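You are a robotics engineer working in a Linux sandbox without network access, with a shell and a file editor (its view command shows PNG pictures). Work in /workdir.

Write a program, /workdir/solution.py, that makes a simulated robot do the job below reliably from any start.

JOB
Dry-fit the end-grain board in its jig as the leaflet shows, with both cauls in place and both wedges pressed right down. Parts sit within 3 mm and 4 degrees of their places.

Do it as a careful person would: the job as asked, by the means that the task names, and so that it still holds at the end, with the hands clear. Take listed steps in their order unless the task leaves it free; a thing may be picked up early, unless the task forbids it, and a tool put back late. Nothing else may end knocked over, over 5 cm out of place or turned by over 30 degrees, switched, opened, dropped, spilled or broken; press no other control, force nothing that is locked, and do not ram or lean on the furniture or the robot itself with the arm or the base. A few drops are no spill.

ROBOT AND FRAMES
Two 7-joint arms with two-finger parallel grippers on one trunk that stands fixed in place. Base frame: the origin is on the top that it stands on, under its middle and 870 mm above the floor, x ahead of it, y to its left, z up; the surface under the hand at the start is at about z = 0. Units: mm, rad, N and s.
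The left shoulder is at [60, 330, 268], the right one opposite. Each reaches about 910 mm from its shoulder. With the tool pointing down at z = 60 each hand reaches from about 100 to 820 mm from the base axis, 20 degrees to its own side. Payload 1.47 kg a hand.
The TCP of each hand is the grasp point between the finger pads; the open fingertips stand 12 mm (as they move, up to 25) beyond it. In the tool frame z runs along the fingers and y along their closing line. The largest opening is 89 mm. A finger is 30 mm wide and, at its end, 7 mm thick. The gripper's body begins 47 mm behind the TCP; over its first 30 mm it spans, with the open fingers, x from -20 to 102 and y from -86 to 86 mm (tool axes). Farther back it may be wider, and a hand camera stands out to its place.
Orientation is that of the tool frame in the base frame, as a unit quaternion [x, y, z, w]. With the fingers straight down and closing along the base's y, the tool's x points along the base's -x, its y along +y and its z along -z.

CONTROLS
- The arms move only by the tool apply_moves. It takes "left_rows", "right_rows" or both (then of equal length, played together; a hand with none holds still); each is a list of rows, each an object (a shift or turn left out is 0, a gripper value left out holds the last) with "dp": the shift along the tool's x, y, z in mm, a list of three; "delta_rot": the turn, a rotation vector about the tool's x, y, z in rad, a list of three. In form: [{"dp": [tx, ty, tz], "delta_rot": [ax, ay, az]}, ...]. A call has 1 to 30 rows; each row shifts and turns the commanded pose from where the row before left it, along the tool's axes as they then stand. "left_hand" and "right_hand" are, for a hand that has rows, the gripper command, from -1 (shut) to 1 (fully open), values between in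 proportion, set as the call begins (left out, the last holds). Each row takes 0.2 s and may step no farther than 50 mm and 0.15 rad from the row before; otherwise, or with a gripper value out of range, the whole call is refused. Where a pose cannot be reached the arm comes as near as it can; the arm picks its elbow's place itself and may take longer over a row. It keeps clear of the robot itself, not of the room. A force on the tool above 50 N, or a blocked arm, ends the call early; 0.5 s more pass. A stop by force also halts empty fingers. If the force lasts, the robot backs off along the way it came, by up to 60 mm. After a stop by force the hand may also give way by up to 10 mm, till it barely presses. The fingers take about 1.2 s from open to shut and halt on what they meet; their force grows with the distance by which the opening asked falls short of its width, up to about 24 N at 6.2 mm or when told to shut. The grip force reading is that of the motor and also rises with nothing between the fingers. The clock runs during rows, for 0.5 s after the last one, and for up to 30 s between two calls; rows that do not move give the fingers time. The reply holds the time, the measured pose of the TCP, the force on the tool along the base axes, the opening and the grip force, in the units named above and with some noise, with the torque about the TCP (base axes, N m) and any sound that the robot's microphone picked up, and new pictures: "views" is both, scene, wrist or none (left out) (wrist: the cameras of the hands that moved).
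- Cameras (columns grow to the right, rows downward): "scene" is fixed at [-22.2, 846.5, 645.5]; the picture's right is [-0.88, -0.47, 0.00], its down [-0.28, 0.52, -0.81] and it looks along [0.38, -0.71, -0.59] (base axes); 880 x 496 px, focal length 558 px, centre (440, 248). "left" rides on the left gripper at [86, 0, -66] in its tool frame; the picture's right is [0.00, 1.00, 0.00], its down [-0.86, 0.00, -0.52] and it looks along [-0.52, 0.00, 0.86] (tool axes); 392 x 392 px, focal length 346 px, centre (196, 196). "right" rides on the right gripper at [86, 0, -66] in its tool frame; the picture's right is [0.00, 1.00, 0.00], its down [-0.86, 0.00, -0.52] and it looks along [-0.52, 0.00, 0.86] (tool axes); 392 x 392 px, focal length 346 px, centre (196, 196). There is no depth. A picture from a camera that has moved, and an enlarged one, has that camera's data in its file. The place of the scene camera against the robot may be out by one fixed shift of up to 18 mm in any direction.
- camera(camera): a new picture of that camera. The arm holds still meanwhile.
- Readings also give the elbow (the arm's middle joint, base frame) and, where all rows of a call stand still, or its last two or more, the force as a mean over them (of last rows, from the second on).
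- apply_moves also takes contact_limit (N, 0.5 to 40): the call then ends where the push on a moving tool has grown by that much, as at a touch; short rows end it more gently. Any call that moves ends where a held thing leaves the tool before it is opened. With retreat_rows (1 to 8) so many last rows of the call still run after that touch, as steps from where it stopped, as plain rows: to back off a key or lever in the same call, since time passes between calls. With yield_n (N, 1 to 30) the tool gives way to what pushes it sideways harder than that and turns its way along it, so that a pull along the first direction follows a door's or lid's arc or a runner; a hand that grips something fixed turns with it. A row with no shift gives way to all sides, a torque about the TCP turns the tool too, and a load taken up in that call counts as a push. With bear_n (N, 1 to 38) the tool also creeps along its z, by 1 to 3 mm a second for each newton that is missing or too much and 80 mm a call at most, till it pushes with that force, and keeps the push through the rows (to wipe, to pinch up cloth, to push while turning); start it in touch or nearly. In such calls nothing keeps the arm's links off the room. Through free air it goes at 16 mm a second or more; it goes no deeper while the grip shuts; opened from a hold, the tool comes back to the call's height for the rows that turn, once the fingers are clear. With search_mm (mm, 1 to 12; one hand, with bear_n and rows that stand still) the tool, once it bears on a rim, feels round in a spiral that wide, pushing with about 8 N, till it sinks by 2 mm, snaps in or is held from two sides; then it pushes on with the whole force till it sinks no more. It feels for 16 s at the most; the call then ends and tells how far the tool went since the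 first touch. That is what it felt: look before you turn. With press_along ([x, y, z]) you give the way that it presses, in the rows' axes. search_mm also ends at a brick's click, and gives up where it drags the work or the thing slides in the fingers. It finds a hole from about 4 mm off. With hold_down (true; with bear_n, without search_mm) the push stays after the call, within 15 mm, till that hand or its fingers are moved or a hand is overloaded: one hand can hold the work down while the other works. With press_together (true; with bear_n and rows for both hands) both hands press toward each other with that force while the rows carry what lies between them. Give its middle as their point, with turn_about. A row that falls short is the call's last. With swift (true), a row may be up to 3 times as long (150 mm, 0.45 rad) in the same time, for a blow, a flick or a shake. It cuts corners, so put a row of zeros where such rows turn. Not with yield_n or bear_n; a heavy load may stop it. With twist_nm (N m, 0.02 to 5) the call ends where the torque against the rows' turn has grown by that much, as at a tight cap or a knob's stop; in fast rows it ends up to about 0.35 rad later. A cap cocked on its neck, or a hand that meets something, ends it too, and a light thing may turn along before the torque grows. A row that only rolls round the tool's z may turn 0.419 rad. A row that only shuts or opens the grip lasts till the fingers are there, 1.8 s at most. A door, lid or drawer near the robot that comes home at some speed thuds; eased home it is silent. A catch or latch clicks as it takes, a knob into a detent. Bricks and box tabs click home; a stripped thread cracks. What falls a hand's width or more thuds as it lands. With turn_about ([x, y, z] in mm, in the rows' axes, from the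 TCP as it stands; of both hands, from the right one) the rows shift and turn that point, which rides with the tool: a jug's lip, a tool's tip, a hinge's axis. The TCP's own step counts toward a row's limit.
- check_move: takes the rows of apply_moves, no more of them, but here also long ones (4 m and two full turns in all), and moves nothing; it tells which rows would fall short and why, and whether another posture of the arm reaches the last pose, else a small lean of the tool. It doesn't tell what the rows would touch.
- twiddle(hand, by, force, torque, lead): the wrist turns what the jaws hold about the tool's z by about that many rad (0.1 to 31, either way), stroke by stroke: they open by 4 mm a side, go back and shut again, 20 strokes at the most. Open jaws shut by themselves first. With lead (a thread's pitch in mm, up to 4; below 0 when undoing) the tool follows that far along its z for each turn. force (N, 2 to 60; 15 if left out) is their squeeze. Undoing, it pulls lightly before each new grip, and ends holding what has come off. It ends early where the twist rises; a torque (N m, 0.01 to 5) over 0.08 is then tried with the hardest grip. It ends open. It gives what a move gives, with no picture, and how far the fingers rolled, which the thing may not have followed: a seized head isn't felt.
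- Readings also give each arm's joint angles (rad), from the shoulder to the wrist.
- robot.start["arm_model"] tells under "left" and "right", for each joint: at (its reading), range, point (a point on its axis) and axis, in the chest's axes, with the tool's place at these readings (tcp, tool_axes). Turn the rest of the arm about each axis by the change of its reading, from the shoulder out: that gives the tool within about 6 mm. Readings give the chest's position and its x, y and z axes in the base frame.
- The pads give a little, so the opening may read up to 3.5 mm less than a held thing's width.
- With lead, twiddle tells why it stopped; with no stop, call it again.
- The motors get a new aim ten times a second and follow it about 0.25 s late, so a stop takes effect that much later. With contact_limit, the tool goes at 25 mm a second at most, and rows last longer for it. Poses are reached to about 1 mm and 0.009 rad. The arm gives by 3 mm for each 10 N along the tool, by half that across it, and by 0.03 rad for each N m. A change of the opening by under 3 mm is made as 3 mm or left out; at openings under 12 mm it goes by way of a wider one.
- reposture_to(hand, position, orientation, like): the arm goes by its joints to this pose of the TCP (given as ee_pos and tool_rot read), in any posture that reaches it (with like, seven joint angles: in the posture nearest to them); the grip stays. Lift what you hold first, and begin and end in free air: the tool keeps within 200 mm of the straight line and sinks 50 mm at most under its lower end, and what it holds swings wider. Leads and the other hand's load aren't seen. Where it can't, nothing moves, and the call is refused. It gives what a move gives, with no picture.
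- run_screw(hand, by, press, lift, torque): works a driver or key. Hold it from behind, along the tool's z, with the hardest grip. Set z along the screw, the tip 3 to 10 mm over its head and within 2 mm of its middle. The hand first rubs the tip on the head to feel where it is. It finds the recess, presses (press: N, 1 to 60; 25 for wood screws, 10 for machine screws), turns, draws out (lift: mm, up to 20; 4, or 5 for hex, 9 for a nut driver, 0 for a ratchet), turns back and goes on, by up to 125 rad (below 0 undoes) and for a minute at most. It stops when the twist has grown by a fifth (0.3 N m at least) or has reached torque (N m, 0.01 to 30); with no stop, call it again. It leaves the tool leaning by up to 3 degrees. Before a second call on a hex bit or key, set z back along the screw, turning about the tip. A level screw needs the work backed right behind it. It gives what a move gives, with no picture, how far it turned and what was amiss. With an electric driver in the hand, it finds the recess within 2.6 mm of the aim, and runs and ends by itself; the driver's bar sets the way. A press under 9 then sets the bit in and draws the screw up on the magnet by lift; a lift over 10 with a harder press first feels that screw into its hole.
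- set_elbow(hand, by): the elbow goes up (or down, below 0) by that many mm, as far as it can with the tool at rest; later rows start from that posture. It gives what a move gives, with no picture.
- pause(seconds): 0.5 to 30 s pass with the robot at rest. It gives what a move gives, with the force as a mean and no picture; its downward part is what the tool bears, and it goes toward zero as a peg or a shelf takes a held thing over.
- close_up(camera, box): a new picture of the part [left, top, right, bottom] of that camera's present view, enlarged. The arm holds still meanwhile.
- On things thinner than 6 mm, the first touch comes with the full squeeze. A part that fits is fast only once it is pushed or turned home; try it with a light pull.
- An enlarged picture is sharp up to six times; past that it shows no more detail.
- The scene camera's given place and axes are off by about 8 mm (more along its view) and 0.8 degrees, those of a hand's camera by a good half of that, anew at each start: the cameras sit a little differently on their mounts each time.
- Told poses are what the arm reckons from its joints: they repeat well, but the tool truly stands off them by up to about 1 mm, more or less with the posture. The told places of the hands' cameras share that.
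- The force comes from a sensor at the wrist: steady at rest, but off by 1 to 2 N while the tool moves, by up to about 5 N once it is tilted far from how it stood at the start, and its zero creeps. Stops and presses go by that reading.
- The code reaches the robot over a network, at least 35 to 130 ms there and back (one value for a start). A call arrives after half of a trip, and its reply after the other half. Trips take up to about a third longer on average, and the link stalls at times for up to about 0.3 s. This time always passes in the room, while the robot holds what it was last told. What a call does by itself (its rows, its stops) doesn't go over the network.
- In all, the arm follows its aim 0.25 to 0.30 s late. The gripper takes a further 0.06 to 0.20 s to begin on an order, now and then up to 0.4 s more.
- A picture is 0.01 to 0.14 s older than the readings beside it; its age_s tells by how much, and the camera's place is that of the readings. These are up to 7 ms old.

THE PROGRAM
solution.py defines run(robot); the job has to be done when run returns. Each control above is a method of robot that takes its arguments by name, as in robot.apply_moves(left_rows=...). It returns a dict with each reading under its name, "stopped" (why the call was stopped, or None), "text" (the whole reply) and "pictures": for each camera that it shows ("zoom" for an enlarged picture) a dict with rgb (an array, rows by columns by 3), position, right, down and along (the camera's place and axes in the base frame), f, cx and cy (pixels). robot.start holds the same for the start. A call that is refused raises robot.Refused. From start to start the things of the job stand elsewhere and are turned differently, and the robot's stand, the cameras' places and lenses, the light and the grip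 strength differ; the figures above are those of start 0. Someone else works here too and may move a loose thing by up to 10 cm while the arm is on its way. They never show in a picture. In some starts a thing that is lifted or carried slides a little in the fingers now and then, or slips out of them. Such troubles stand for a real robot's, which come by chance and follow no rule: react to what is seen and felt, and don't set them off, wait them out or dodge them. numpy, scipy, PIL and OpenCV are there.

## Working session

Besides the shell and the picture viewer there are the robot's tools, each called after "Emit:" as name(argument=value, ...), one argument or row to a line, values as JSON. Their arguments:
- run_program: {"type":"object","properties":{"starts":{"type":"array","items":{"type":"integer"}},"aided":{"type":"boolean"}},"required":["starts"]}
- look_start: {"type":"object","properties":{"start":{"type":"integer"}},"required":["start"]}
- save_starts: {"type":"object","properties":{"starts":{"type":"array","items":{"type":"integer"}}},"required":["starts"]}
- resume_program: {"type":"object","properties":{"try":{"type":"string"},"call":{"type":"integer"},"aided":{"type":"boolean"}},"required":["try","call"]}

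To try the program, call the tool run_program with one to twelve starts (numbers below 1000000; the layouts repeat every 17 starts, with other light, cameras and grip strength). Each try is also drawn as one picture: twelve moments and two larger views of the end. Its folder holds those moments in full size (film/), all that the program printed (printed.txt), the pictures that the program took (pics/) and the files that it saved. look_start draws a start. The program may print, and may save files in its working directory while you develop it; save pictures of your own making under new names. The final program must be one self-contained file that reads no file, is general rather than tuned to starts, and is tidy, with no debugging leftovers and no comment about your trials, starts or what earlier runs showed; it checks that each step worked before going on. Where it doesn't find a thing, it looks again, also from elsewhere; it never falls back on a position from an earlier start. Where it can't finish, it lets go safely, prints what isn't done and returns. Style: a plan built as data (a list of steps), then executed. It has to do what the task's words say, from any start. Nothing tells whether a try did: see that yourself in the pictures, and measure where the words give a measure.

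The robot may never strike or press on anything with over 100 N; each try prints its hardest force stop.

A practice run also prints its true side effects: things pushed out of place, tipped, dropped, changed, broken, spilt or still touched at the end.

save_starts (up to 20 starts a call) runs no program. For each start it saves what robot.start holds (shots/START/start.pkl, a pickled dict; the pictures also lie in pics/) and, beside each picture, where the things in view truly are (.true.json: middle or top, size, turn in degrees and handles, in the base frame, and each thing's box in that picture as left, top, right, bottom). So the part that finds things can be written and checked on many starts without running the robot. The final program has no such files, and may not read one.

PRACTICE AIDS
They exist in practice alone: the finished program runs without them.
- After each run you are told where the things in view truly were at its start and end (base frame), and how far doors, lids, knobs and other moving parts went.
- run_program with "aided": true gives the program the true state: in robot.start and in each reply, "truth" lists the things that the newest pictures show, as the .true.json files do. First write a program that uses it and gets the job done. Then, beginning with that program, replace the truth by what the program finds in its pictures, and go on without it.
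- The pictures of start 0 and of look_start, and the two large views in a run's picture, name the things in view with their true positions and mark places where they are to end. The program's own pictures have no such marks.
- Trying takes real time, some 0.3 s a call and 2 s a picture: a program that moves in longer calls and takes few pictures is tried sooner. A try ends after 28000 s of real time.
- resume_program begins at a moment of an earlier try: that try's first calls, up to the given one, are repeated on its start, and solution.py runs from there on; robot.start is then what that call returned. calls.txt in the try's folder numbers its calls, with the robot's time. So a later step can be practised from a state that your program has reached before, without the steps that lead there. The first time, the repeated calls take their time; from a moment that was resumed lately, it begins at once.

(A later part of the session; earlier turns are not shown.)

```bash
cd /workdir && cat src/a_geometry.py src/c_arm.py
```

```text
"""Dry-fit the end-grain board in its jig: thirteen blocks, two cauls, two wedges.

Everything is found with the hand cameras, which are first calibrated on the jig.
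Lengths are in mm, angles in rad, and poses are 4 x 4 matrices.
"""
import contextlib
import copy
import itertools
import math
from collections import Counter
from dataclasses import dataclass, replace
from functools import cached_property

import cv2
import numpy as np
from scipy.spatial.transform import Rotation

QUARTER = math.pi / 2
inverse = np.linalg.inv
norm = np.linalg.norm


# ---------------------------------------------------------------- geometry

def shift(x=0.0, y=0.0, z=0.0):
    pose = np.eye(4)
    pose[:3, 3] = x, y, z
    return pose


def turn(x=0.0, y=0.0, z=0.0):
    pose = np.eye(4)
    pose[:3, :3] = cv2.Rodrigues(np.array([x, y, z], float))[0]
    return pose


def twist(six):
    return shift(*six[:3]) @ turn(*six[3:6])


def moved(pose, points):
    return np.asarray(points, float) @ pose[:3, :3].T + pose[:3, 3]


def place(pose):
    return pose[:3, 3].copy()


def attitude(pose):
    return shift(*-place(pose)) @ pose


def rotation_vector(pose):
    return Rotation.from_matrix(pose[:3, :3]).as_rotvec()


def bearing(vector):
    return math.atan2(vector[1], vector[0])


def wrapped(angle, period=math.tau):
    return (angle + period / 2) % period - period / 2


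def tilt(pose):
    return math.acos(np.clip(pose[2, 2], -1, 1))


def box(xs, ys, zs):
    """A solid: its eight corners, with x changing slowest and z fastest."""
    return np.array(list(itertools.product(xs, ys, zs)), float)


def brick(length, width, height):
    return box((-0.5, 0.5), (-0.5, 0.5), (-0.5, 0.5)) * (length, width, height)


def tapered(foot, top):
    """The solid with the foot of one box and the top of another."""
    solid = foot.copy()
    solid[1::2] = top[1::2]
    return solid


def separations(solids, others):
    """The gap between each solid and each of the others, and the direction across that gap."""
    first, second = np.broadcast_arrays(np.asarray(solids)[:, None], np.asarray(others)[None])
    own, their = (solid[..., [4, 2, 1], :] - solid[..., :1, :] for solid in (first, second))
    crossed = [np.cross(own, np.roll(their, k, axis=2)) for k in range(3)]
    axes = np.concatenate([own, their, *crossed], axis=2) + 1e-6
    axes /= norm(axes, axis=3, keepdims=True)
    axes = np.concatenate([axes, -axes], axis=2)
    gaps = (axes @ second.swapaxes(2, 3)).min(axis=3) - (axes @ first.swapaxes(2, 3)).max(axis=3)
    return gaps.max(axis=2), np.take_along_axis(axes, gaps.argmax(axis=2)[..., None, None], 2)[:, :, 0]


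def clearance(solids, pose, others):
    """The least gap between solids at a pose and other solids, counted up to 20 mm."""
    solids, others = moved(pose, solids), np.asarray(others)
    apart = np.maximum(others.min(axis=1) - solids.max(axis=1)[:, None],
                       solids.min(axis=1)[:, None] - others.max(axis=1)).max(axis=2)
    near = apart < 20
    if not near.any():
        return 20.0
    return min(20.0, separations(solids[near.any(axis=1)], others[near.any(axis=0)])[0].min())


# ---------------------------------------------------------------- the kit

CELL = 36.0
BOARD = 5 * CELL
BLOCK_HEIGHT = 28.0
EDGE_RADIUS = 2.0
MAT_TOP = 9.0
JIG_FLOOR = 20.0

# A part's x runs along its length. The wedge's upright face looks toward -y.
SOLIDS = {
    "purpleheart": brick(36, 36, 28),
    "padauk": brick(36, 36, 28),
    "maple": brick(72, 36, 28),
    "cherry": brick(72, 36, 28),
    "walnut": brick(108, 36, 28),
    "caul": brick(168, 16, 26),
    "wedge": tapered(box((-27, 27), (-10, 3.7), (-23, 23)), brick(54, 20, 46)),
}

# The jig's frame has its origin on the floor in the corner of the two fences.
# Its x runs down the leaflet's view from above, and its y to the right in that view.
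JIG_HALF = [
    tapered(box((-20, 0), (-20, 210), (0, 14)), box((-18.8, -1.2), (-18.8, 208.8), (0, 14))),
    tapered(box((210.6, 235), (52, 128), (0, 24)), box((214, 234), (53, 127), (0, 24))),
    tapered(box((204, 214), (52, 60.5), (0, 20)), box((205, 214), (53, 59.5), (0, 20))),
    tapered(box((204, 214), (119.5, 128), (0, 20)), box((205, 214), (120.5, 127), (0, 20))),
]
JIG_RAILS = JIG_HALF + [solid[:, [1, 0, 2]] for solid in JIG_HALF]
JIG_PLATE = box((-20, 235), (-20, 235), (-JIG_FLOOR, 0))
JIG_INSIDE = box((0, 210), (0, 210), (0, 200))
JIG_MIDDLE = (107.5, 107.5, 0.0)

MAT = box((-140, 140), (-140, 140), (0, MAT_TOP))
# The room that the leaflet takes up where it stands behind the jig, leaning back.
LEAFLET = moved(shift(-52, 57, -JIG_FLOOR) @ turn(y=-0.42), box((-60, 0), (-220, 220), (0, 300)))


# ---------------------------------------------------------------- the arms

WRIST = (0, 0, -250)
# With its wrist nearer to the shoulder than this, an arm sticks its elbow out behind the bench.
FOLDED = 250
# The knuckles, the camera and the wrist, in the tool's frame.
HAND_BODY = [box((-20, 20), (-86, 86), (-77, -47)), box((0, 115), (-25, 25), (-130, -47)),
             box((-45, 45), (-70, 70), (-300, -77))]


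class Trouble(Exception):
    """Something did not go as it was meant to."""


class Stuck(Exception):
    """The job cannot go on."""


def pointing_down(heading, lean=0.0, bank=0.0):
    """Fingers down with the camera toward a heading. A lean tips the fingers that way."""
    return turn(z=heading) @ turn(x=math.pi) @ turn(x=bank, y=lean)


def tool_angles(pose):
    """The heading, lean and bank of the tool."""
    down = -pose[2, :3]
    bank, lean = np.array([down[1], -down[0]]) / np.sinc(math.acos(min(down[2], 1)) / math.pi)
    return np.array([bearing((pose @ turn(x=-bank, y=-lean))[:, 0]), lean, bank])


def hand_solids(opening):
    """The whole hand in the tool's frame."""
    link = box((-16, 16), (opening / 2, opening / 2 + 32), (-47, finger_reach(opening) - 35))
    return [*finger_solids(opening), link, link * (1, -1, 1), *HAND_BODY]


def rows_between(poses):
    steps = [inverse(a) @ b for a, b in zip(poses, poses[1:])]
    return [{"dp": place(step).tolist(), "delta_rot": rotation_vector(step).tolist()} for step in steps]


class Arm:
    """One arm with its hand and its camera."""

    def __init__(self, robot, name):
        self.robot, self.name = robot, name
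        self.side = 1 if name == "left" else -1
        self.reading = robot.start
        self.shoulder = np.add(robot.start["chest position"], robot.start["arm_model"][name]["point"][0])
        self.lens = Lens(inverse(self.pose) @ camera_pose(robot.start["pictures"][name]))
        self.rest = shift(430, self.side * 490, 320) @ pointing_down(0)
        self.jig = None

    @property
    def pose(self):
        rotation = Rotation.from_quat(self.reading[f"{self.name}_tool_rot"])
        return shift(*self.reading[f"{self.name}_ee_pos"]) @ turn(*rotation.as_rotvec())

    @property
    def opening(self):
        return self.reading[f"{self.name}_grip_width"]

    def outward(self, point):
        """The level way from the shoulder to a point."""
        return (point - self.shoulder)[:2]

    def roll(self, pose):
        """About how far the wrist has to roll from the middle of its range for a pose."""
        return wrapped(tool_angles(pose)[0] - bearing(self.outward(place(pose))))

    def span(self, pose):
        """How far out from the shoulder the wrist stands in a pose."""
        return norm(self.outward(moved(pose, WRIST)))

    def strain(self, pose):
        """0 for a pose that is easily reached, and over 1 for one that is not worth asking for."""
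        wrist = self.span(pose)
        trailing = norm(self.outward(place(pose))) - wrist
        return max((self.roll(pose) / 2.95) ** 4, (230 - wrist) / 70, (wrist - 700) / 120,
                   (trailing - 125) / 40)

    def sweep(self, first, change, count):
        """Poses along a change of place and tool angles, swinging wide of the arm's own foot."""
        states = np.linspace(first, first + change, count + 1)
        poses = [shift(*state[:3]) @ pointing_down(*state[3:]) for state in states]
        for point in ((0, 0, 0), WRIST):
            outward = np.array([self.outward(moved(pose, point)) for pose in poses])
            radii = norm(outward, axis=1, keepdims=True)
            least = np.linspace(*np.minimum(radii[[0, -1]], 280), count + 1)
            detours = outward * np.maximum(least / radii - 1, 0)
            poses = [shift(*detour) @ pose for detour, pose in zip(detours, poses)]
        return poses

    def path(self, goals, step=45.0, swing=0.14, start=None):
        """Poses that lead through the goals, rolling the wrist the way that its range allows."""
        poses = [self.pose if start is None else start]
        roll = self.side * self.reading[f"{self.name}_joint angles"][6] if start is None else 0
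        roll += wrapped(self.roll(poses[0]) - roll)
        for goal in goals:
            first, last = (np.r_[place(pose), tool_angles(pose)] for pose in (poses[-1], goal))
            change = last - first
            change[3] = wrapped(change[3])
            slew = wrapped(bearing(self.outward(last[:3])) - bearing(self.outward(first[:3])))
            roll += change[3] - slew
            if abs(change[3] - slew) > 0.3:
                change[3] += wrapped(roll) - roll
                roll = wrapped(roll)
            pace = max(max(norm(row["dp"]) / step, norm(row["delta_rot"]) / swing)
                       for row in rows_between(self.sweep(first, change, 12)))
            poses += self.sweep(first, change, max(1, math.ceil(12 * pace)))[1:]
        return poses

    def reaches(self, *goals):
        rows = rows_between(self.path(goals, 160, 0.8))
        try:
            return "fall short" not in self.robot.check_move(**{f"{self.name}_rows": rows})["text"]
        except self.robot.Refused:
            return False

    def play(self, rows, opening=None, **options):
        """Play any number of rows; tells why they were stopped, or None."""
        if opening is not None:
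            options[f"{self.name}_hand"] = float(np.clip(2 * opening / WIDE_OPEN - 1, -1, 1))
        for end in reversed(range(len(rows), 0, -30)):
            options[f"{self.name}_rows"] = rows[max(0, end - 30):end]
            try:
                self.reading = self.robot.apply_moves(**options)
            except self.robot.Refused as refusal:
                raise Trouble(f"a move was refused ({refusal})") from refusal
            if self.reading["stopped"]:
                return self.reading["stopped"]
        return None

    def go(self, *goals, step=45.0, opening=None):
        """Move through free air."""
        for waypoints in (goals, goals[-1:]):
            stopped = self.play(rows_between(self.path(waypoints, step)) + [{}], opening)
            if stopped:
                raise Trouble(stopped)
            self.raise_elbow()
            if norm(place(self.pose) - place(goals[-1])) < 5:
                return
        raise Trouble(f"the {self.name} arm fell short")

    def raise_elbow(self):
        """Work near the arm's foot swings the elbow aside, where it uses up the shoulder's range."""
        out = self.outward(moved(self.pose, WRIST))
        elbow = self.outward(self.reading[f"{self.name}_elbow"])
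        if norm(out) > FOLDED - 10 and abs(elbow @ (out[1], -out[0])) > 110 * norm(out):
            with contextlib.suppress(self.robot.Refused):
                self.reading = self.robot.set_elbow(hand=self.name, by=150)

    def feel(self, goal, force=5.0, creep=0.0):
        """Move straight toward a pose, very slowly for its last `creep` mm; tells of a touch."""
        way = place(goal) - place(self.pose)
        near = shift(*-way * min(1, creep / max(norm(way), 1e-6))) @ goal
        count = math.ceil(norm(place(goal) - place(near)) / 1.2)
        poses = self.path([near], 5, 0.06)
        poses += [shift(*(place(goal) - place(near)) * (i + 1) / count) @ near for i in range(count)]
        stopped = self.play(rows_between(poses) + [{}], contact_limit=force)
        if not stopped and norm(place(self.pose) - place(goal)) > 5:
            raise Trouble(f"the {self.name} arm fell short")
        return bool(stopped)

    def set_fingers(self, opening):
        self.play([{}], opening)

    def look(self):
        return View(self.robot.camera(camera=self.name)["pictures"][self.name], self.lens, self.opening)

    def viewpoint(self, spot, distance, heading, lean):
        """The tool's pose that has a spot in the middle of the camera's picture."""
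        facing = pointing_down(heading, lean)
        return shift(*spot - moved(facing @ self.lens.mount, (0, 0, distance))) @ facing
```

```bash
cd /workdir && cat src/b_vision.py
```

```text
# ---------------------------------------------------------------- pictures

# Each surface as (log red/green, log green/blue, log brightness) against the jig's floor:
# its look in full light and its look in shade.
SHADES = {
    "purpleheart": ((0.25, -0.06, -0.7), (0.40, -0.05, -2.2)),
    "padauk": ((0.48, 0.10, -0.7), (0.74, 0.40, -2.3)),
    "maple": ((0.16, 0.25, -0.1), (0.18, 0.36, -1.5)),
    "cherry": ((0.36, 0.26, -0.5), (0.42, 0.47, -2.1)),
    "walnut": ((0.24, 0.16, -0.8), (0.32, 0.37, -2.3)),
    "caul": ((0.21, 0.78, -0.3), (0.23, 0.8, -1.8)),
    "wedge": ((-0.27, 0.26, -0.4), (-0.35, 0.48, -2.0)),
    "rail": ((-0.07, -0.09, -0.5), (-0.22, -0.22, -1.8)),
    "floor": ((0.0, 0.0, 0.2), (-0.01, -0.01, -0.9)),
    "mat": ((-0.05, 0.08, -0.2), (-0.04, 0.10, -1.5)),
    "black": ((0.03, 0.0, -1.3), (0.03, 0.0, -2.5)),
}
SHADE_LIMITS = np.float32([(-0.35, -1, -4), (1, 0.8, 1)])
# From near by, gloss and deep shade make these woods look like duller ones.
DULLED = {"padauk": ("purpleheart", "walnut"), "cherry": ("walnut",), "maple": ("walnut", "black")}
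WIDE_OPEN = 88.8


def finger_reach(opening):
    """How far the fingertips stand beyond the TCP."""
    return float(np.interp(opening, (0, 18, 36, 48, 60, 75, 89),
                           (24.2, 25.1, 24.4, 23.2, 21.2, 17.3, 12.0)))


def finger_solids(opening):
    """The thin pad and the thicker back of each finger, in the tool's frame."""
    tip, half = finger_reach(opening), opening / 2
    finger = [box((-16, 16), (half, half + 7), (tip - 60, tip)),
              box((-16, 16), (half, half + 15), (tip - 60, tip - 8))]
    return finger + [solid * (1, -1, 1) for solid in finger]


def sample(image, pixels):
    """The image's values at these pixels, and 0 outside it."""
    pixels = pixels.astype(np.float32)
    return cv2.remap(image, pixels[..., 0], pixels[..., 1], cv2.INTER_LINEAR)


def blurred(image, sigma):
    return cv2.GaussianBlur(image, (0, 0), sigma)


def inner(a, b):
    return np.einsum("...k,...k->...", a, b)


def camera_pose(picture):
    axes = np.column_stack([picture[name] for name in ("right", "down", "along")])
    return shift(*picture["position"]) @ turn(*Rotation.from_matrix(axes).as_rotvec())


class Lens:
    """What is known of a hand camera: its told mount, and how it differs from what is told."""

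    def __init__(self, mount):
        self.mount = mount
        self.offset = np.eye(4)
        self.zoom = 1.0
        self.white = None


class View:
    """One picture of a hand camera."""

    def __init__(self, picture, lens, opening):
        self.lens, self.opening = lens, opening
        self.told = camera_pose(picture)
        self.tool = self.told @ inverse(lens.mount)
        self.focal = picture["f"]
        self.centre = np.array([picture["cx"], picture["cy"]]) - 0.5
        self.rgb = np.asarray(picture["rgb"], np.float32)
        red, green, blue = cv2.split(blurred(np.log(self.rgb + 4), 0.9))
        self.shade = cv2.merge([red - green, green - blue, (red + green + blue) / 3])

    def project(self, points, pose=np.eye(4)):
        seen = moved(inverse(self.told @ self.lens.offset) @ pose, points)
        rays = seen[..., :2] / np.maximum(seen[..., 2:], 5.0)
        return rays * self.focal * self.lens.zoom + self.centre

    def scale(self, point):
        """Pixels to the millimetre at a point."""
        return self.focal / norm(point - place(self.told))

    def cover(self, solids, pose):
        mask = np.zeros(self.rgb.shape[:2], np.uint8)
        for solid in solids:
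            corners = np.round(self.project(solid, pose)).astype(np.int32)
            cv2.fillConvexPoly(mask, cv2.convexHull(corners), 1)
        return mask

    @cached_property
    def clear(self):
        """1 where the picture shows something other than the hand's own fingers."""
        fingers = self.cover(finger_solids(self.opening), self.tool)
        fingers[[0, -1]] = fingers[:, [0, -1]] = 1
        return 1 - cv2.dilate(fingers, np.ones((7, 7), np.uint8)).astype(np.float32)

    @cached_property
    def belief(self):
        """For each surface, how likely each pixel is to show it."""
        shade = np.clip(self.shade - self.lens.white, *SHADE_LIMITS)
        noise = 0.02 + 0.022 * np.maximum(-shade[..., 2], 0)
        weight = cv2.merge([1 / noise, 0.75 / noise, np.full_like(noise, 4)])
        likeness = {}
        for name, ends in SHADES.items():
            lit, dark = np.float32(ends)
            away, span = (shade - lit) * weight, (dark - lit) * weight
            miss = away - np.clip(inner(away, span) / inner(span, span), 0, 1)[..., None] * span
            likeness[name] = (1 + inner(miss, miss) / 4) ** -4
        total = sum(likeness.values()) + 1e-6
        belief = {name: value / total for name, value in likeness.items()}
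        belief["maple"] *= 0.3 + 0.7 * self.grain()
        return belief

    def grain(self):
        """Near 1 on figured wood and near 0 on the bench, which has the colour of maple."""
        light = self.shade[..., 2]
        ripple = np.abs(blurred(light, 0.6) - blurred(light, 2.0))
        level = cv2.medianBlur(np.clip(ripple * 4000, 0, 255).astype(np.uint8), 9) / 4000
        return np.clip((level - 0.005) / 0.005, 0, 1).astype(np.float32)

    def past(self, others, solid=None):
        """This view without what other solids cover; given a solid, only those in front of it."""
        if solid is not None:
            across = separations([solid], others)[1][0]
            front = across @ place(self.told) > (across @ solid.T).max(axis=1)
            others = np.asarray(others)[front]
        eye = inverse(self.told)
        hidden = self.cover([s for s in others if moved(eye, s)[:, 2].min() > 10], np.eye(4))
        view = copy.copy(self)
        view.belief, view.clear = self.belief, self.clear * (1 - hidden)
        return view

    def expecting(self, kind, others):
        """This view with dull wood taken for a given kind, except where other solids are."""
        dull = sum(self.belief[name] for name in DULLED.get(kind, ()))
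        view = copy.copy(self)
        view.belief = {kind: self.belief[kind] + dull * self.past(others).clear}
        return view

    def balance(self, mask):
        """Take these pixels as the camera's picture of the jig's floor."""
        self.lens.white = np.median(self.shade[mask], axis=0)
        self.__dict__.pop("belief", None)


# ---------------------------------------------------------------- fitting outlines

@dataclass
class Marks:
    """Points of a model's outline, and where a view shows an edge beside each of them."""
    view: View
    points: np.ndarray
    normals: np.ndarray
    pixels: np.ndarray
    weights: np.ndarray

    def misses(self, pose):
        return np.sum((self.view.project(self.points, pose) - self.pixels) * self.normals, axis=1)


def outline(view, solids, pose, per_edge):
    """Points on the outline that solids have in a view, with its outward directions."""
    corners = [view.project(solid, pose).astype(np.float32) for solid in solids]
    rings = [cv2.convexHull(flat, returnPoints=False).ravel() for flat in corners]
    sides = [flat[np.roll(ring, -1)] - flat[ring] for flat, ring in zip(corners, rings)]
    outward = [side[:, ::-1] * (1, -1) / (norm(side, axis=1)[:, None] + 1e-6) for side in sides]
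    steps = np.linspace(0.12, 0.88, per_edge)[:, None, None]
    points, normals = [], []
    for i, (solid, ring) in enumerate(zip(solids, rings)):
        long = norm(sides[i], axis=1) > 7
        spots = (solid[ring] * (1 - steps) + solid[np.roll(ring, -1)] * steps)[:, long].reshape(-1, 3)
        pixels = view.project(spots, pose)[:, None]
        bare = np.ones(len(spots), bool)
        for j in set(range(len(solids))) - {i}:
            bare &= np.sum((pixels - corners[j][rings[j]]) * outward[j], axis=2).max(axis=1) > 3
        points.append(spots[bare])
        normals.append(np.tile(outward[i][long], (per_edge, 1))[bare])
    return np.concatenate(points), np.concatenate(normals)


def eased(view, pose, points, normals):
    """Where points on the outline of a sharp-edged part come to lie as its edges are rounded."""
    to_camera = inverse(view.told) @ pose
    seen = moved(to_camera, points)
    outward = np.column_stack([normals, -inner(normals, seen[:, :2]) / seen[:, 2]]) @ to_camera[:3, :3]
    outward /= norm(outward, axis=1, keepdims=True)
    return points - outward * EDGE_RADIUS * (np.abs(outward).sum(axis=1, keepdims=True) - 1)


def find_marks(view, solids, pose, surface, reach, per_edge=10):
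    """Look up to `reach` mm to either side of an outline for the place where a surface ends."""
    points, normals = outline(view, solids, pose, per_edge)
    if surface in SOLIDS:
        points = eased(view, pose, points, normals)
    pixels = view.project(points, pose)
    if len(points):
        keep = sample(view.clear, pixels[None])[0] > 0.99
        points, normals, pixels = points[keep], normals[keep], pixels[keep]
    if not len(points):
        return Marks(view, points, normals, pixels, np.zeros(0))
    span = max(3, round(reach * view.scale(moved(pose, points.mean(axis=0)))))
    along = np.arange(-span - 4, span + 4.1, 0.5)
    lines = pixels[:, None] + along[:, None] * normals[:, None]
    step_filter = np.float32([[1] * 7 + [0] * 3 + [-1] * 7]) / 7
    step = cv2.filter2D(sample(view.belief[surface], lines), -1, step_filter)
    step = np.clip(step, 0, 0.5) * 2 * sample(view.clear, lines)
    change = norm(np.gradient(sample(view.shade, lines), axis=1) * (1, 0.8, 0.2), axis=2)
    change = cv2.GaussianBlur(change, (5, 1), 1.0)
    merit = (step * change * np.exp(-0.5 * (along / span) ** 2))[:, 7:-7]
    rows, best = np.arange(len(points)), merit[:, 1:-1].argmax(axis=1) + 1
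    before, peak, after = (merit[rows, best + k] for k in (-1, 0, 1))
    fraction = np.clip(0.5 * (after - before) / np.maximum(2 * peak - before - after, 1e-6), -1, 1)
    offset = along[best + 7] + 0.5 * fraction
    weights = np.minimum(2 * step[rows, best + 7], 1) * np.minimum(peak / 0.004, 1)
    return Marks(view, points, normals, pixels + offset[:, None] * normals, weights)


def adjust(views, solids, surface, pose_of, spread, reaches, per_edge=10):
    """The numbers, each about as large as its spread, that lay an outline on the edges seen."""
    spread = np.asarray(spread, float)
    guess = np.zeros(len(spread))
    for reach in reaches:
        pose = pose_of(guess * spread)
        found = [find_marks(view, solids, pose, surface, reach, per_edge) for view in views]
        trust = np.concatenate([marks.weights for marks in found])
        slack = np.concatenate([
            np.full(len(marks.weights), max(0.7, 0.25 * reach * marks.view.scale(place(pose))))
            for marks in found])

        def misses(numbers):
            trial = pose_of(numbers * spread)
            return np.concatenate([marks.misses(trial) for marks in found])

        miss = misses(guess)
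        slope = np.column_stack([(misses(guess + 0.01 * unit) - miss) / 0.01
                                 for unit in np.eye(len(guess))])
        change = np.zeros(len(guess))
        for _ in range(4):
            weight = trust / (slack ** 2 + (miss + slope @ change) ** 2) / 4
            weighted = slope.T * weight
            change = -np.linalg.solve(weighted @ slope + np.eye(len(guess)), weighted @ miss + guess)
        guess += change
    return pose_of(guess * spread)


def agreement(views, solids, surface, pose):
    """From 0 to 1: how well the views bear out the colour and the outline of solids at a pose."""
    edges, fills = [], []
    for view in views:
        marks = find_marks(view, solids, pose, surface, 3)
        inside = view.cover(solids, pose) * view.clear > 0
        if len(marks.weights) >= 12 and inside.any():
            slack = 1.0 + 0.5 * view.scale(place(pose))
            edges.append(np.mean(marks.weights * np.exp(-0.5 * (marks.misses(pose) / slack) ** 2)))
            fills.append(min(1.0, view.belief[surface][inside].mean() / 0.8))
    return float(np.mean(edges) * np.mean(fills)) if edges else 0.0


def plan_grid(centre, radius, pitch):
    steps = np.arange(-radius, radius + 1, pitch)
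    return np.dstack(np.meshgrid(centre[0] + steps, centre[1] + steps))


def plan_map(views, surface, grid, heights):
    """Seen from above: how likely each spot is to be filled by a surface at all these heights."""
    total, count = 0.0, 0.0
    for view in views:
        layers = [view.project(np.dstack([grid, np.full(grid.shape[:2], z)])) for z in heights]
        shown = np.min([sample(view.clear, pixels) for pixels in layers], axis=0)
        total += shown * np.min([sample(view.belief[surface], pixels) for pixels in layers], axis=0)
        count += shown
    return total / np.maximum(count, 1)


def stencil(solids, pose, pitch):
    """The footprint of solids on a grid that has the frame's origin at its middle."""
    flats = [moved(pose, solid)[:, :2] / pitch for solid in solids]
    half = int(np.abs(flats).max()) + 4
    mask = np.zeros((2 * half + 1, 2 * half + 1), np.float32)
    for flat in flats:
        cv2.fillConvexPoly(mask, cv2.convexHull(np.round(flat + half).astype(np.int32)), 1)
    return mask


def match(plan, mask):
    """How much fuller a map is within a footprint than just around it, for each of its spots."""
    rim = cv2.dilate(mask, np.ones((7, 7), np.uint8)) - mask
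    kernel = mask / mask.sum() - 0.7 * rim / rim.sum()
    return cv2.filter2D(plan, -1, kernel, borderType=cv2.BORDER_CONSTANT)


# ---------------------------------------------------------------- finding the jig

def find_jig(view):
    """The jig's pose as one view shows it, or None. This also sets the camera's white."""
    red_green, green_blue, light = cv2.split(view.shade)
    pale = (np.abs(red_green) < 0.14) & (np.abs(green_blue) < 0.25) & (light > np.median(light))
    if not pale.any():
        return None
    view.balance(pale & (light >= np.median(light[pale])))
    grid = plan_grid(place(view.told), 300, 3)
    plan = plan_map([view], "rail", grid, [JIG_FLOOR + 14])
    options = []
    for yaw in np.arange(0, math.tau, 0.06):
        turned = turn(z=yaw) @ inverse(shift(*JIG_MIDDLE))
        _, score, _, (column, row) = cv2.minMaxLoc(match(plan, stencil(JIG_RAILS, turned, 3)))
        options.append((score, shift(*grid[row, column], JIG_FLOOR) @ turned))
    score, rough = max(options, key=lambda option: option[0])
    floor = view.cover([box((20, 190), (20, 190), (0, 0))], rough) * view.clear > 0
    if score < 0.4 or not floor.any():
        return None
    view.balance(floor)
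    return adjust([view], JIG_RAILS, "rail", lambda d: rough @ shift(d[0], d[1]) @ turn(z=d[2]),
                  (10, 10, 0.05), (10, 6, 3))


def calibrate(views, rough):
    """Fit a camera's mount and focal length to its views of the jig; gives the jig's pose."""
    lens = views[0].lens

    def pose_of(d):
        lens.offset, lens.zoom = twist(d[:6]), 1 + d[6]
        return rough @ shift(*d[7:10]) @ turn(z=d[10])

    spread = (6, 6, 10, 0.01, 0.01, 0.01, 0.002, 10, 10, 0.3, 0.03)
    return adjust(views, JIG_RAILS, "rail", pose_of, spread, (14, 10, 6, 3, 2, 2), per_edge=16)


# ---------------------------------------------------------------- finding parts

@dataclass(eq=False)
class Part:
    kind: str
    pose: np.ndarray
    score: float = 1.0
    seen_near: bool = False

    @property
    def solid(self):
        return moved(self.pose, SOLIDS[self.kind])

    @property
    def upright(self):
        return tilt(self.pose) < 0.12


def size_of(kind):
    return np.ptp(SOLIDS[kind], axis=0)


def likenesses(kind):
    """The turns that leave a part looking as it did."""
    corners = set(map(tuple, SOLIDS[kind].round(1)))
    return [t for t in SQUARE_TURNS if set(map(tuple, moved(t, SOLIDS[kind]).round(1))) == corners]


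SQUARE_TURNS = [turn(*vector) for vector in Rotation.create_group("O").as_rotvec()]
LIKENESSES = {kind: likenesses(kind) for kind in SOLIDS}


def rests(kind):
    """The ways in which a part can lie on a level top: upright, on end, on its side and so on."""
    ways = [turn(), turn(y=QUARTER), turn(x=QUARTER), turn(x=-QUARTER), turn(x=math.pi)]
    length, width, _ = size_of(kind)
    return ways if kind == "wedge" else ways[:2 if length == width else 3]


def fit_part(views, kind, rough, spread, reaches, axes=np.eye(4)):
    """Fit a part near a rough pose. It shifts and turns about its middle, along these axes."""
    frame = shift(*place(rough)) @ attitude(axes)
    rest = inverse(frame) @ rough
    pose = adjust(views, [SOLIDS[kind]], kind, lambda d: frame @ twist(d) @ rest, spread, reaches)
    return Part(kind, pose, agreement(views, [SOLIDS[kind]], kind, pose))


def refit(view, best, roughs, spread, axes):
    """Improve on a poor fit by searching widely around each of some rough poses in turn."""
    for rough in roughs:
        if best.score < 0.85:
            seen = fit_part([view], best.kind, rough, spread, (10, 7, 5, 3, 2), axes)
            best = seen if seen.score > best.score + 0.1 else best
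    return best


def best_of(parts):
    return max(parts, key=lambda part: part.score)


def levelled(part, ground):
    """The pose of a part if it stands upright where it is, on a top of this height."""
    x, y, _ = place(part.pose)
    return shift(x, y, ground + size_of(part.kind)[2] / 2) @ turn(z=bearing(part.pose[:, 0]))


def righted(part):
    """The same part, with the pose among its likenesses that has its top most nearly up."""
    poses = [part.pose @ like for like in LIKENESSES[part.kind]]
    return replace(part, pose=max(poses, key=lambda pose: round(pose[2, 2], 3)))


def fit_upright(views, part, ground, reaches):
    """Fit a part as standing upright on a top of this height; a wedge either way round."""
    poses = [levelled(part, ground) @ turn(z=yaw)
             for yaw in ((0, math.pi) if part.kind == "wedge" else (0,))]
    return best_of(fit_part(views, part.kind, pose, (10, 10, 0, 0, 0, 0.25), reaches) for pose in poses)


def fit_lying(views, part):
    """Fit a part that does not stand upright, about as it is known to lie."""
    return fit_part(views, part.kind, part.pose, (6, 6, 1, 0.05, 0.05, 0.1), (7, 5, 3, 2))


def rough_pose(views, kind, spot, rest, ground):
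    """Where near a spot the footprint of a part that lies in a given way fits best."""
    grid = plan_grid(spot, size_of(kind)[0] / 2 + 40, 2)
    near = (norm(grid - spot[:2], axis=2) < 24).astype(np.uint8)
    height = np.ptp(moved(rest, SOLIDS[kind])[:, 2])
    plan = plan_map(views, kind, grid, (ground + height / 4, ground + height))
    options = []
    for yaw in np.arange(0, math.pi, math.pi / 36):
        scores = match(plan, stencil([SOLIDS[kind]], turn(z=yaw) @ rest, 2))
        _, score, _, (column, row) = cv2.minMaxLoc(scores, near)
        options.append((score, shift(*grid[row, column], ground + height / 2) @ turn(z=yaw)))
    return max(options, key=lambda option: option[0])[1]


def identify(views, kind, spot, ground):
    """The part that best explains a patch of its colour at a spot, however it may lie there."""
    rough = rough_pose(views, kind, spot, turn(), ground)
    usual = fit_upright(views, Part(kind, rough), ground, (8, 6, 4, 3, 2))
    if usual.score > 0.88:
        return usual
    found = []
    for rest in rests(kind):
        rough = rough_pose(views, kind, spot, rest, ground)
        for yaw, rise in itertools.product(range(4 if kind == "wedge" else 1), (0, 22)):
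            found.append(fit_part(views, kind, rough @ shift(z=rise) @ turn(z=yaw * QUARTER) @ rest,
                                  (10, 10, 14, 0.3, 0.3, 0.3), (10, 8, 6, 4, 3, 2)))
    other = righted(best_of(found))
    slight = tilt(other.pose) < 0.25 and abs(other.pose[2, 3] - usual.pose[2, 3]) < 6
    return usual if usual.score > other.score - (0.25 if slight else 0.1) else other


def find_parts(views, kind, centre, radius, ground_at, known=()):
    """All parts of a kind that the views show around a centre, apart from the known solids."""
    grid = plan_grid(centre, radius, 2)
    plan = plan_map(views, kind, grid, [MAT_TOP + 22])

    def wipe(solid):
        corners = np.round((solid[:, :2] - grid[0, 0]) / 2).astype(np.int32)
        cv2.fillConvexPoly(plan, cv2.convexHull(corners), 0)
        cv2.polylines(plan, [cv2.convexHull(corners)], True, 0, 5)

    for solid in known:
        wipe(solid)
    # Only a caul on its end covers too little to be noticed by its usual footprint.
    masks = [(weight, stencil([SOLIDS[kind]], turn(z=yaw) @ rest, 2))
             for weight, rest in zip((1, 0.5) if kind == "caul" else (1,), rests(kind))
             for yaw in np.arange(0, math.pi, math.pi / 18)]
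    parts = []
    for _ in range(8):
        scores = np.max([weight * match(plan, mask) for weight, mask in masks], axis=0)
        _, score, _, (column, row) = cv2.minMaxLoc(scores)
        if score < 0.25:
            break
        spot = grid[row, column]
        alike = [*known, *(other.solid for other in parts)]
        part = identify([view.past(alike) for view in views], kind, spot, ground_at(spot))
        fresh = all(norm(place(part.pose) - solid.mean(axis=0)) > 14 for solid in alike)
        if part.score > 0.45 and fresh:
            parts.append(part)
        wipe(part.solid)
        wipe(moved(shift(*spot), brick(16, 16, 0)))
    return parts


def free_places(views, part, rest, grid, allowed):
    """Poses in which a part could lie in a given way on a mat, with the most room around it."""
    spots = np.dstack([grid, np.full(grid.shape[:2], MAT_TOP)])
    bare = [sample(np.maximum(view.belief["mat"], view.cover([part.solid], np.eye(4))),
                   view.project(spots)) for view in views]
    free = cv2.medianBlur((np.mean(bare, axis=0) > 0.5).astype(np.uint8), 3)
    distances = cv2.distanceTransform(free, cv2.DIST_L2, 3) * 2
    options = []
    for yaw in np.arange(0, math.tau if part.kind == "wedge" else math.pi, math.pi / 6):
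        lying = turn(z=yaw) @ rest
        footprint = stencil([SOLIDS[part.kind]], lying, 2).astype(np.uint8)
        rooms = cv2.erode(distances, footprint, borderValue=0) * allowed
        height = MAT_TOP - moved(lying, SOLIDS[part.kind])[:, 2].min()
        for _ in range(2):
            _, room, _, (column, row) = cv2.minMaxLoc(rooms)
            options.append((room, shift(*grid[row, column], height) @ lying))
            cv2.circle(rooms, (column, row), 30, 0, -1)
    enough = np.clip(0.6 * max(room for room, _ in options), 2, 20)
    return [pose for room, pose in options if room >= enough]
```

```bash
cd /workdir && cat src/d_bench.py src/e_grips.py
```

```text
# ---------------------------------------------------------------- knowing the bench

# A spot is looked at with three of these rolls of the wrist, each with the first lean that serves.
SCAN_ROLLS = (-1.1, 0, 1.1, 0.5, -0.5, 2, -2)
SCAN_LEANS = (0.2, 0.05, -0.1, -0.3, 0.7)
# Views of the jig that calibrate a camera, as (spot in the jig, distance, heading, lean).
CALIBRATION_VIEWS = [(JIG_MIDDLE, 380, -2.97, 0.1), (JIG_MIDDLE, 380, -0.17, 0.35),
                     (JIG_MIDDLE, 300, 1.4, 0.1), ((197, 87, 0), 190, 0, 0)]
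FAR, NEAR = 450, 290
# The mats lie this far to either side of the jig's middle; with it they fill the work area.
MAT_DISTANCE = 300
WORK_AREA = (165, 465)
# Where to look for a part that is missing, as (ahead, aside, distance) from the jig's middle.
SEARCH = [(0, 300, FAR), (0, 0, FAR), (0, -300, FAR),
          *itertools.product((-100, 100), (200, 400, 0, -200, -400), [NEAR])]


class Bench:
    """Where everything is, and the arm that is at work among it."""

    def __init__(self, robot):
        self.arms = [Arm(robot, "right"), Arm(robot, "left")]
        self.arm = None
        self.loose = []
        self.fitted = {}
        self.home = set()
        self.held = None
        self.setbacks = 0
        self.variety = np.random.default_rng(0)    # so that a way that keeps failing is not repeated

    def use(self, arm):
        """Only one arm works at a time, while the other waits at its side."""
        if self.arm not in (None, arm):
            self.travel(self.arm.rest)
        self.arm = arm
        return arm

    def arm_for(self, spot):
        right, left = self.arms
        return left if spot[1] > self.middle[1] else right

    def solids(self, arm, but=None):
        """The jig and every part, in the frame in which an arm sees them."""
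        fitted = [moved(pose, SOLIDS[step.kind]) for step, pose in self.fitted.items() if step is not but]
        return [*moved(arm.jig, [JIG_PLATE, *JIG_RAILS, *fitted]),
                *(part.solid for part in self.loose if part is not but)]

    def obstacles(self, arm, but=None, ground=MAT_TOP):
        top = box((0, 900), (-900, 900), (ground - 50, ground))
        return [*self.solids(arm, but), moved(arm.jig, LEAFLET), top]

    @property
    def middle(self):
        return moved(self.arm.jig, JIG_MIDDLE)

    def in_work_area(self, spot):
        return (np.abs(spot - self.middle)[:2] < WORK_AREA).all()

    def ground_at(self, spot):
        """The height of what a part would lie on at a spot: the board, the jig or a mat."""
        inside = moved(inverse(self.arm.jig), (*spot[:2], JIG_FLOOR))[:2]
        solids = [JIG_PLATE, *(moved(pose, SOLIDS[step.kind]) for step, pose in self.fitted.items())]
        return max((JIG_FLOOR + solid[:, 2].max() for solid in solids
                    if (solid[:, :2].min(axis=0) < inside).all() and (inside < solid[:, :2].max(axis=0)).all()),
                   default=MAT_TOP)

    def route(self, arm, start, goal, load=(), but=None):
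        """Waypoints up from one pose, over the parts and clear of the leaflet, to above another."""
        solids = [*hand_solids(CELL), *load]
        top = np.max(self.solids(arm, but), axis=(0, 1))[2] + 10

        def lack(pose):
            return max(0, top - moved(pose, solids)[..., 2].min())

        ends = [shift(z=lack(pose)) @ pose for pose in (start, goal)]
        between = arm.path(ends[1:], start=ends[0])
        ends = [shift(z=max(map(lack, between))) @ pose for pose in ends]
        gaps = [clearance(solids, pose, [moved(arm.jig, LEAFLET)]) for pose in between]
        if min(gaps) >= min(gaps[0], gaps[-1], 10):
            return ends
        pulls = [JIG_MIDDLE[0] - (inverse(arm.jig) @ pose)[0, 3] for pose in ends]
        return [ends[0], *(shift(*arm.jig[:3, 0] * max(0, pull)) @ pose for pull, pose in zip(pulls, ends)),
                ends[1]]

    def travel(self, goal, opening=WIDE_OPEN):
        rise, *rest = self.route(self.arm, self.arm.pose, goal)
        if rise[2, 3] > self.arm.pose[2, 3] + 8:
            self.arm.go(rise)
        self.arm.go(*rest, goal, opening=opening)

    def can_visit(self, pose, room=8, but=None):
        arm = self.arm
        return (arm.strain(pose) < 1
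                and clearance(hand_solids(WIDE_OPEN), pose, self.obstacles(arm, but)) > room
                and arm.reaches(*self.route(arm, arm.pose, pose), pose))

    def spread_arms(self):
        for arm in reversed(self.arms):
            x, y, z = place(arm.pose)
            arm.go(shift(x - 30, y, max(z, 350)) @ attitude(arm.pose), shift(z=30) @ arm.rest)

    def sight_jig(self, arm):
        """Find the jig with an arm's camera, and calibrate that camera on it."""
        self.use(arm)
        for spot in ((310, 0, 0), (310, -150, 0), (310, 150, 0), (250, 0, 0)):
            arm.go(arm.viewpoint(np.add(spot, (0, 0, JIG_FLOOR)), 480, -arm.side * QUARTER, 0.545))
            views = [arm.look()]
            rough = find_jig(views[0])
            if rough is None:
                continue
            for point, distance, heading, lean in CALIBRATION_VIEWS:
                with contextlib.suppress(Trouble):
                    arm.go(arm.viewpoint(moved(rough, point), distance, arm.side * heading, lean))
                views.append(arm.look())
            arm.jig = calibrate(views, rough)
            if agreement(views, JIG_RAILS, "rail", arm.jig) > 0.4:
                return
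        raise Trouble("the jig was not found")

    def views_of(self, spot, distance):
        arm, views = self.arm, []
        spot = np.array([*spot[:2], JIG_FLOOR])
        for roll in SCAN_ROLLS:
            for lean in SCAN_LEANS:
                pose = arm.viewpoint(spot, distance, bearing(arm.outward(spot)) + arm.side * roll, lean)
                if len(views) < 3 and arm.span(pose) > FOLDED and self.can_visit(pose):
                    self.travel(pose)
                    views.append(arm.look())
                    break
        return views

    def scan(self, spot, distance):
        """Look at the bench around a spot from several sides, and renew what is known of it."""
        views, radius = self.views_of(spot, distance), distance // 2
        if not views:
            return
        stale = [part for part in self.loose if np.abs(place(part.pose) - spot)[:2].max() < 0.7 * radius]
        self.loose = [part for part in self.loose if part not in stale]
        known = self.loose + [Part(step.kind, self.arm.jig @ pose) for step, pose in self.fitted.items()]
        lying = (fit_lying(views, part) for part in stale if not part.upright)
        found = [part for part in lying if part.score > 0.7]
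        for kind in SOLIDS:
            alike = [part.solid for part in known if part.kind == kind]
            found += find_parts(views, kind, spot, radius, self.ground_at, alike)
        for part in sorted(found, key=lambda part: -part.score):
            part.seen_near = distance == NEAR
            if clearance([SOLIDS[part.kind]], part.pose, self.solids(self.arm)) > -8:
                self.loose.append(part)

    def sure_of(self, part):
        """Off the work area there are other wooden things, which may look somewhat like a part."""
        needed = 0.45 if self.in_work_area(place(part.pose)) else 0.62 if part.upright else 0.75
        return part.score > needed and (part.upright or part.seen_near)

    def find(self, kind, count):
        """So many loose parts of a kind, the best seen first; missing ones are searched for."""
        search = [(self.middle + (ahead, self.arm.side * aside, 0), distance)
                  for ahead, aside, distance in SEARCH]
        while True:
            parts = [part for part in self.loose if part.kind == kind]
            sure = sorted(filter(self.sure_of, parts), key=lambda part: -part.score)
            glimpses = [part for part in parts if not part.seen_near and part not in sure]
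            if len(sure) >= count or not (glimpses or search):
                return sure[:count]
            if glimpses:
                self.loose.remove(glimpses[0])
                search.insert(0, (place(glimpses[0].pose), NEAR))
            spot, distance = search.pop(0)
            self.use(self.arm_for(spot))
            self.scan(spot, distance)

    def strays(self):
        """The loose parts that lie in the jig or reach into it."""
        return [part for part in filter(self.sure_of, self.loose)
                if clearance([JIG_INSIDE], self.arm.jig, [part.solid]) < 0]

    def mat_of(self, arm):
        return self.middle + (0, arm.side * MAT_DISTANCE, 0)

    def survey(self):
        self.spread_arms()
        for arm in self.arms:
            self.sight_jig(arm)
            self.scan(self.mat_of(arm), FAR)

    def resight(self, view, load=()):
        """Correct the jig's pose by what a near view shows of its rails."""
        arm = self.arm
        bare = view.past([*self.solids(arm)[1 + len(JIG_RAILS):], *load])
        bare.clear = cv2.erode(bare.clear, np.ones((13, 13), np.uint8))
        arm.jig = adjust([bare], JIG_RAILS, "rail", lambda d, jig=arm.jig: jig @ shift(*d), (1, 1), (4, 3, 2), 24)


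# ---------------------------------------------------------------- choosing grips

# How far the fingertips reach down a part's sides, the best first.
GRIP_DEPTHS = {"caul": (10, 8), "wedge": (16, 12, 8), "block": (16, 13, 10.5, 7)}
GRIP_LEANS = (0, -0.3, 0.3, -0.52)
GRIP_OFFSETS = (0, 7, -7, 14, -14, 26, -26, 42, -42, 72, -72)
FINGER_EDGE = 15.0
FINGER_ROOM = 20.0
END_ROOM = 8.0
RELEASE = 5.0
HOVER = 55.0
WEDGE_FORCE = 35.0


@dataclass
class Move:
    """How a part is taken, and where it goes. The grip is the tool's pose in the part's frame."""
    arm: Arm
    part: Part
    grip: np.ndarray
    width: float
    opening: float = WIDE_OPEN
    goal: np.ndarray = None

    @property
    def pick(self):
        return self.part.pose @ self.grip

    @property
    def load(self):
        return [moved(inverse(self.grip), SOLIDS[self.part.kind])]


def backed_off(pose, distance):
    """The pose raised as nearly straight up as it can be without moving along the closing line."""
    up = pose[2, :3] * (1, 0, 1)
    return pose @ shift(*up * distance / norm(up))


def comfortable(pose):
    if pose[2, 2] > 0:
        return False
    _, lean, bank = tool_angles(pose)
    return -0.65 < lean < 1.33 and abs(bank) < 0.7


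def takings(arm, part):
    """All ways in which an arm might take a part, each with a measure of how poor it is."""
    depths = GRIP_DEPTHS.get(part.kind, GRIP_DEPTHS["block"])
    best_offset = 14 if part.kind == "caul" else 0    # keeps one end of a caul in the camera's view
    for facing, lean in itertools.product(SQUARE_TURNS, GRIP_LEANS):
        length, width, height = size_of(part.kind) @ np.abs(facing[:3, :3])
        held = part.pose @ facing @ turn(y=lean)
        if width > WIDE_OPEN - 12 or not comfortable(held):
            continue
        awkward = 2 * abs(lean) + 4 * (1 + held[2, 2]) + 2 * max(0, arm.strain(held)) + width / 20
        deepest = height - 3.5 - FINGER_EDGE * math.sin(abs(lean))
        for (rank, depth), offset in itertools.product(enumerate(depths), GRIP_OFFSETS):
            if abs(offset) <= max(7, length / 2 - 10):
                tips = facing @ shift(offset, 0, min(depth, deepest) - height / 2) @ turn(y=lean)
                cost = awkward + 0.5 * rank ** 1.5 + abs(offset - best_offset) / 12
                yield cost, Move(arm, part, tips @ shift(z=-finger_reach(width)), width)


def jig_axis(jig, direction):
    """The jig's level axis that is nearest to a direction; it points away from a fence."""
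    return jig[:3, np.abs(direction[:3] @ jig[:3, :2]).argmax()]


def plain_stations(move):
    return [move.goal @ move.grip]


def block_stations(move):
    """A block comes down with room for the inner finger, and then slides endways into line."""
    home = move.goal @ move.grip
    along, across = (jig_axis(move.arm.jig, home[:, axis]) for axis in (0, 1))
    beside = shift(*across * FINGER_ROOM) @ home
    return [shift(*along * END_ROOM) @ beside, beside]


def caul_stations(move):
    """A caul goes down its slot until the fingers are just over the board, and then up to the board."""
    home = move.goal @ move.grip
    tips = moved(inverse(move.arm.jig) @ home, finger_solids(move.width))[..., 2].min()
    against = shift(z=BLOCK_HEIGHT + 1.5 - tips) @ home
    return [shift(*jig_axis(move.arm.jig, home[:, 1]) * 4.5) @ against, against]


def wedge_stations(move):
    """A wedge starts over the middle of its slot, and then goes down along the caul."""
    home = move.goal @ move.grip
    outward = jig_axis(move.arm.jig, move.goal[:, 1])
    return [shift(*1.5 * outward) @ shift(z=30) @ home, shift(z=2) @ home]


def plan_move(bench, parts, places, stations_of):
    """The best way to bring one of some parts to one of the places given for each arm, or None."""
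    options = []
    for part in parts:
        arm = max(places, key=lambda arm: arm is bench.arm_for(place(part.pose)))
        handicap = 2 * (1 - part.score) + 0.5 * (arm is not bench.arm)
        options += [(cost + handicap + bench.variety.uniform(0, max(0, bench.setbacks - 1)), move)
                    for cost, move in takings(arm, part)]
    options.sort(key=lambda option: option[0])
    beyond_reach = set()
    for (pick_strain, margin), put_strain in itertools.product(((0.6, 3.0), (1.0, 1.0)), (0.3, 1.0)):
        for _, move in options:
            if move.arm.strain(move.pick) > pick_strain or not fit_fingers(bench, move, margin):
                continue
            for move.goal in goals_for(move, places[move.arm], put_strain):
                stations = stations_of(move)
                key = move.part, *np.round([move.pick[:3, 0], stations[0][:3, 0]], 1).ravel()
                if key in beyond_reach or not has_room(bench, move, stations):
                    continue
                if within_reach(bench, move, stations):
                    return move
                beyond_reach.add(key)
    return None


def over_known_ground(bench, pose):
    """A hand that leans far carries its wrist low, so that has to stay over the work area."""
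    return pose[2, 2] < -0.75 or bench.in_work_area(moved(pose, WRIST))


def fit_fingers(bench, move, margin):
    """Choose how far to open the fingers, if they have room around the part at all."""
    others = bench.obstacles(move.arm, move.part, min(MAT_TOP, move.part.solid[:, 2].min()))
    if (not over_known_ground(bench, move.pick) or clearance(HAND_BODY, np.eye(4), move.load) < 3
            or clearance(finger_solids(move.width), move.pick, others) < margin):
        return False
    for play in (10, 7, 4)[bench.setbacks // 2 % 3:]:
        move.opening = min(move.width + 2 * play, WIDE_OPEN)
        gaps = (clearance(hand_solids(move.opening), backed_off(move.pick, height), others)
                for height in (0, 15, 30, HOVER))
        if all(gap >= max(margin, play - 4) for gap in gaps):
            return True
    return False


def goals_for(move, places, most_strain):
    """The poses in which the part could be left at each of these places, the easiest first."""
    def strain(goal):
        return move.arm.strain(goal @ move.grip)

    turns = [like for like in LIKENESSES[move.part.kind] if comfortable(places[0] @ like @ move.grip)]
    return [goal for spot in places for goal in sorted((spot @ like for like in turns), key=strain)
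            if strain(goal) <= most_strain]


def has_room(bench, move, stations):
    into_jig = len(stations) > 1
    if into_jig and stations[0][2, 2] > -0.9 or not over_known_ground(bench, stations[0]):
        return False
    others = bench.obstacles(move.arm, move.part)
    return all(clearance(hand_solids(move.width + RELEASE), pose, others) > 0.5
               and clearance(move.load, pose, others) > -3.5 for pose in stations)


def within_reach(bench, move, stations):
    arm, hover = bench.use(move.arm), backed_off(move.pick, HOVER)
    return arm.reaches(*bench.route(arm, arm.pose, hover)[1:], move.pick,
                       *bench.route(arm, move.pick, stations[0], move.load, move.part), stations[0])
```

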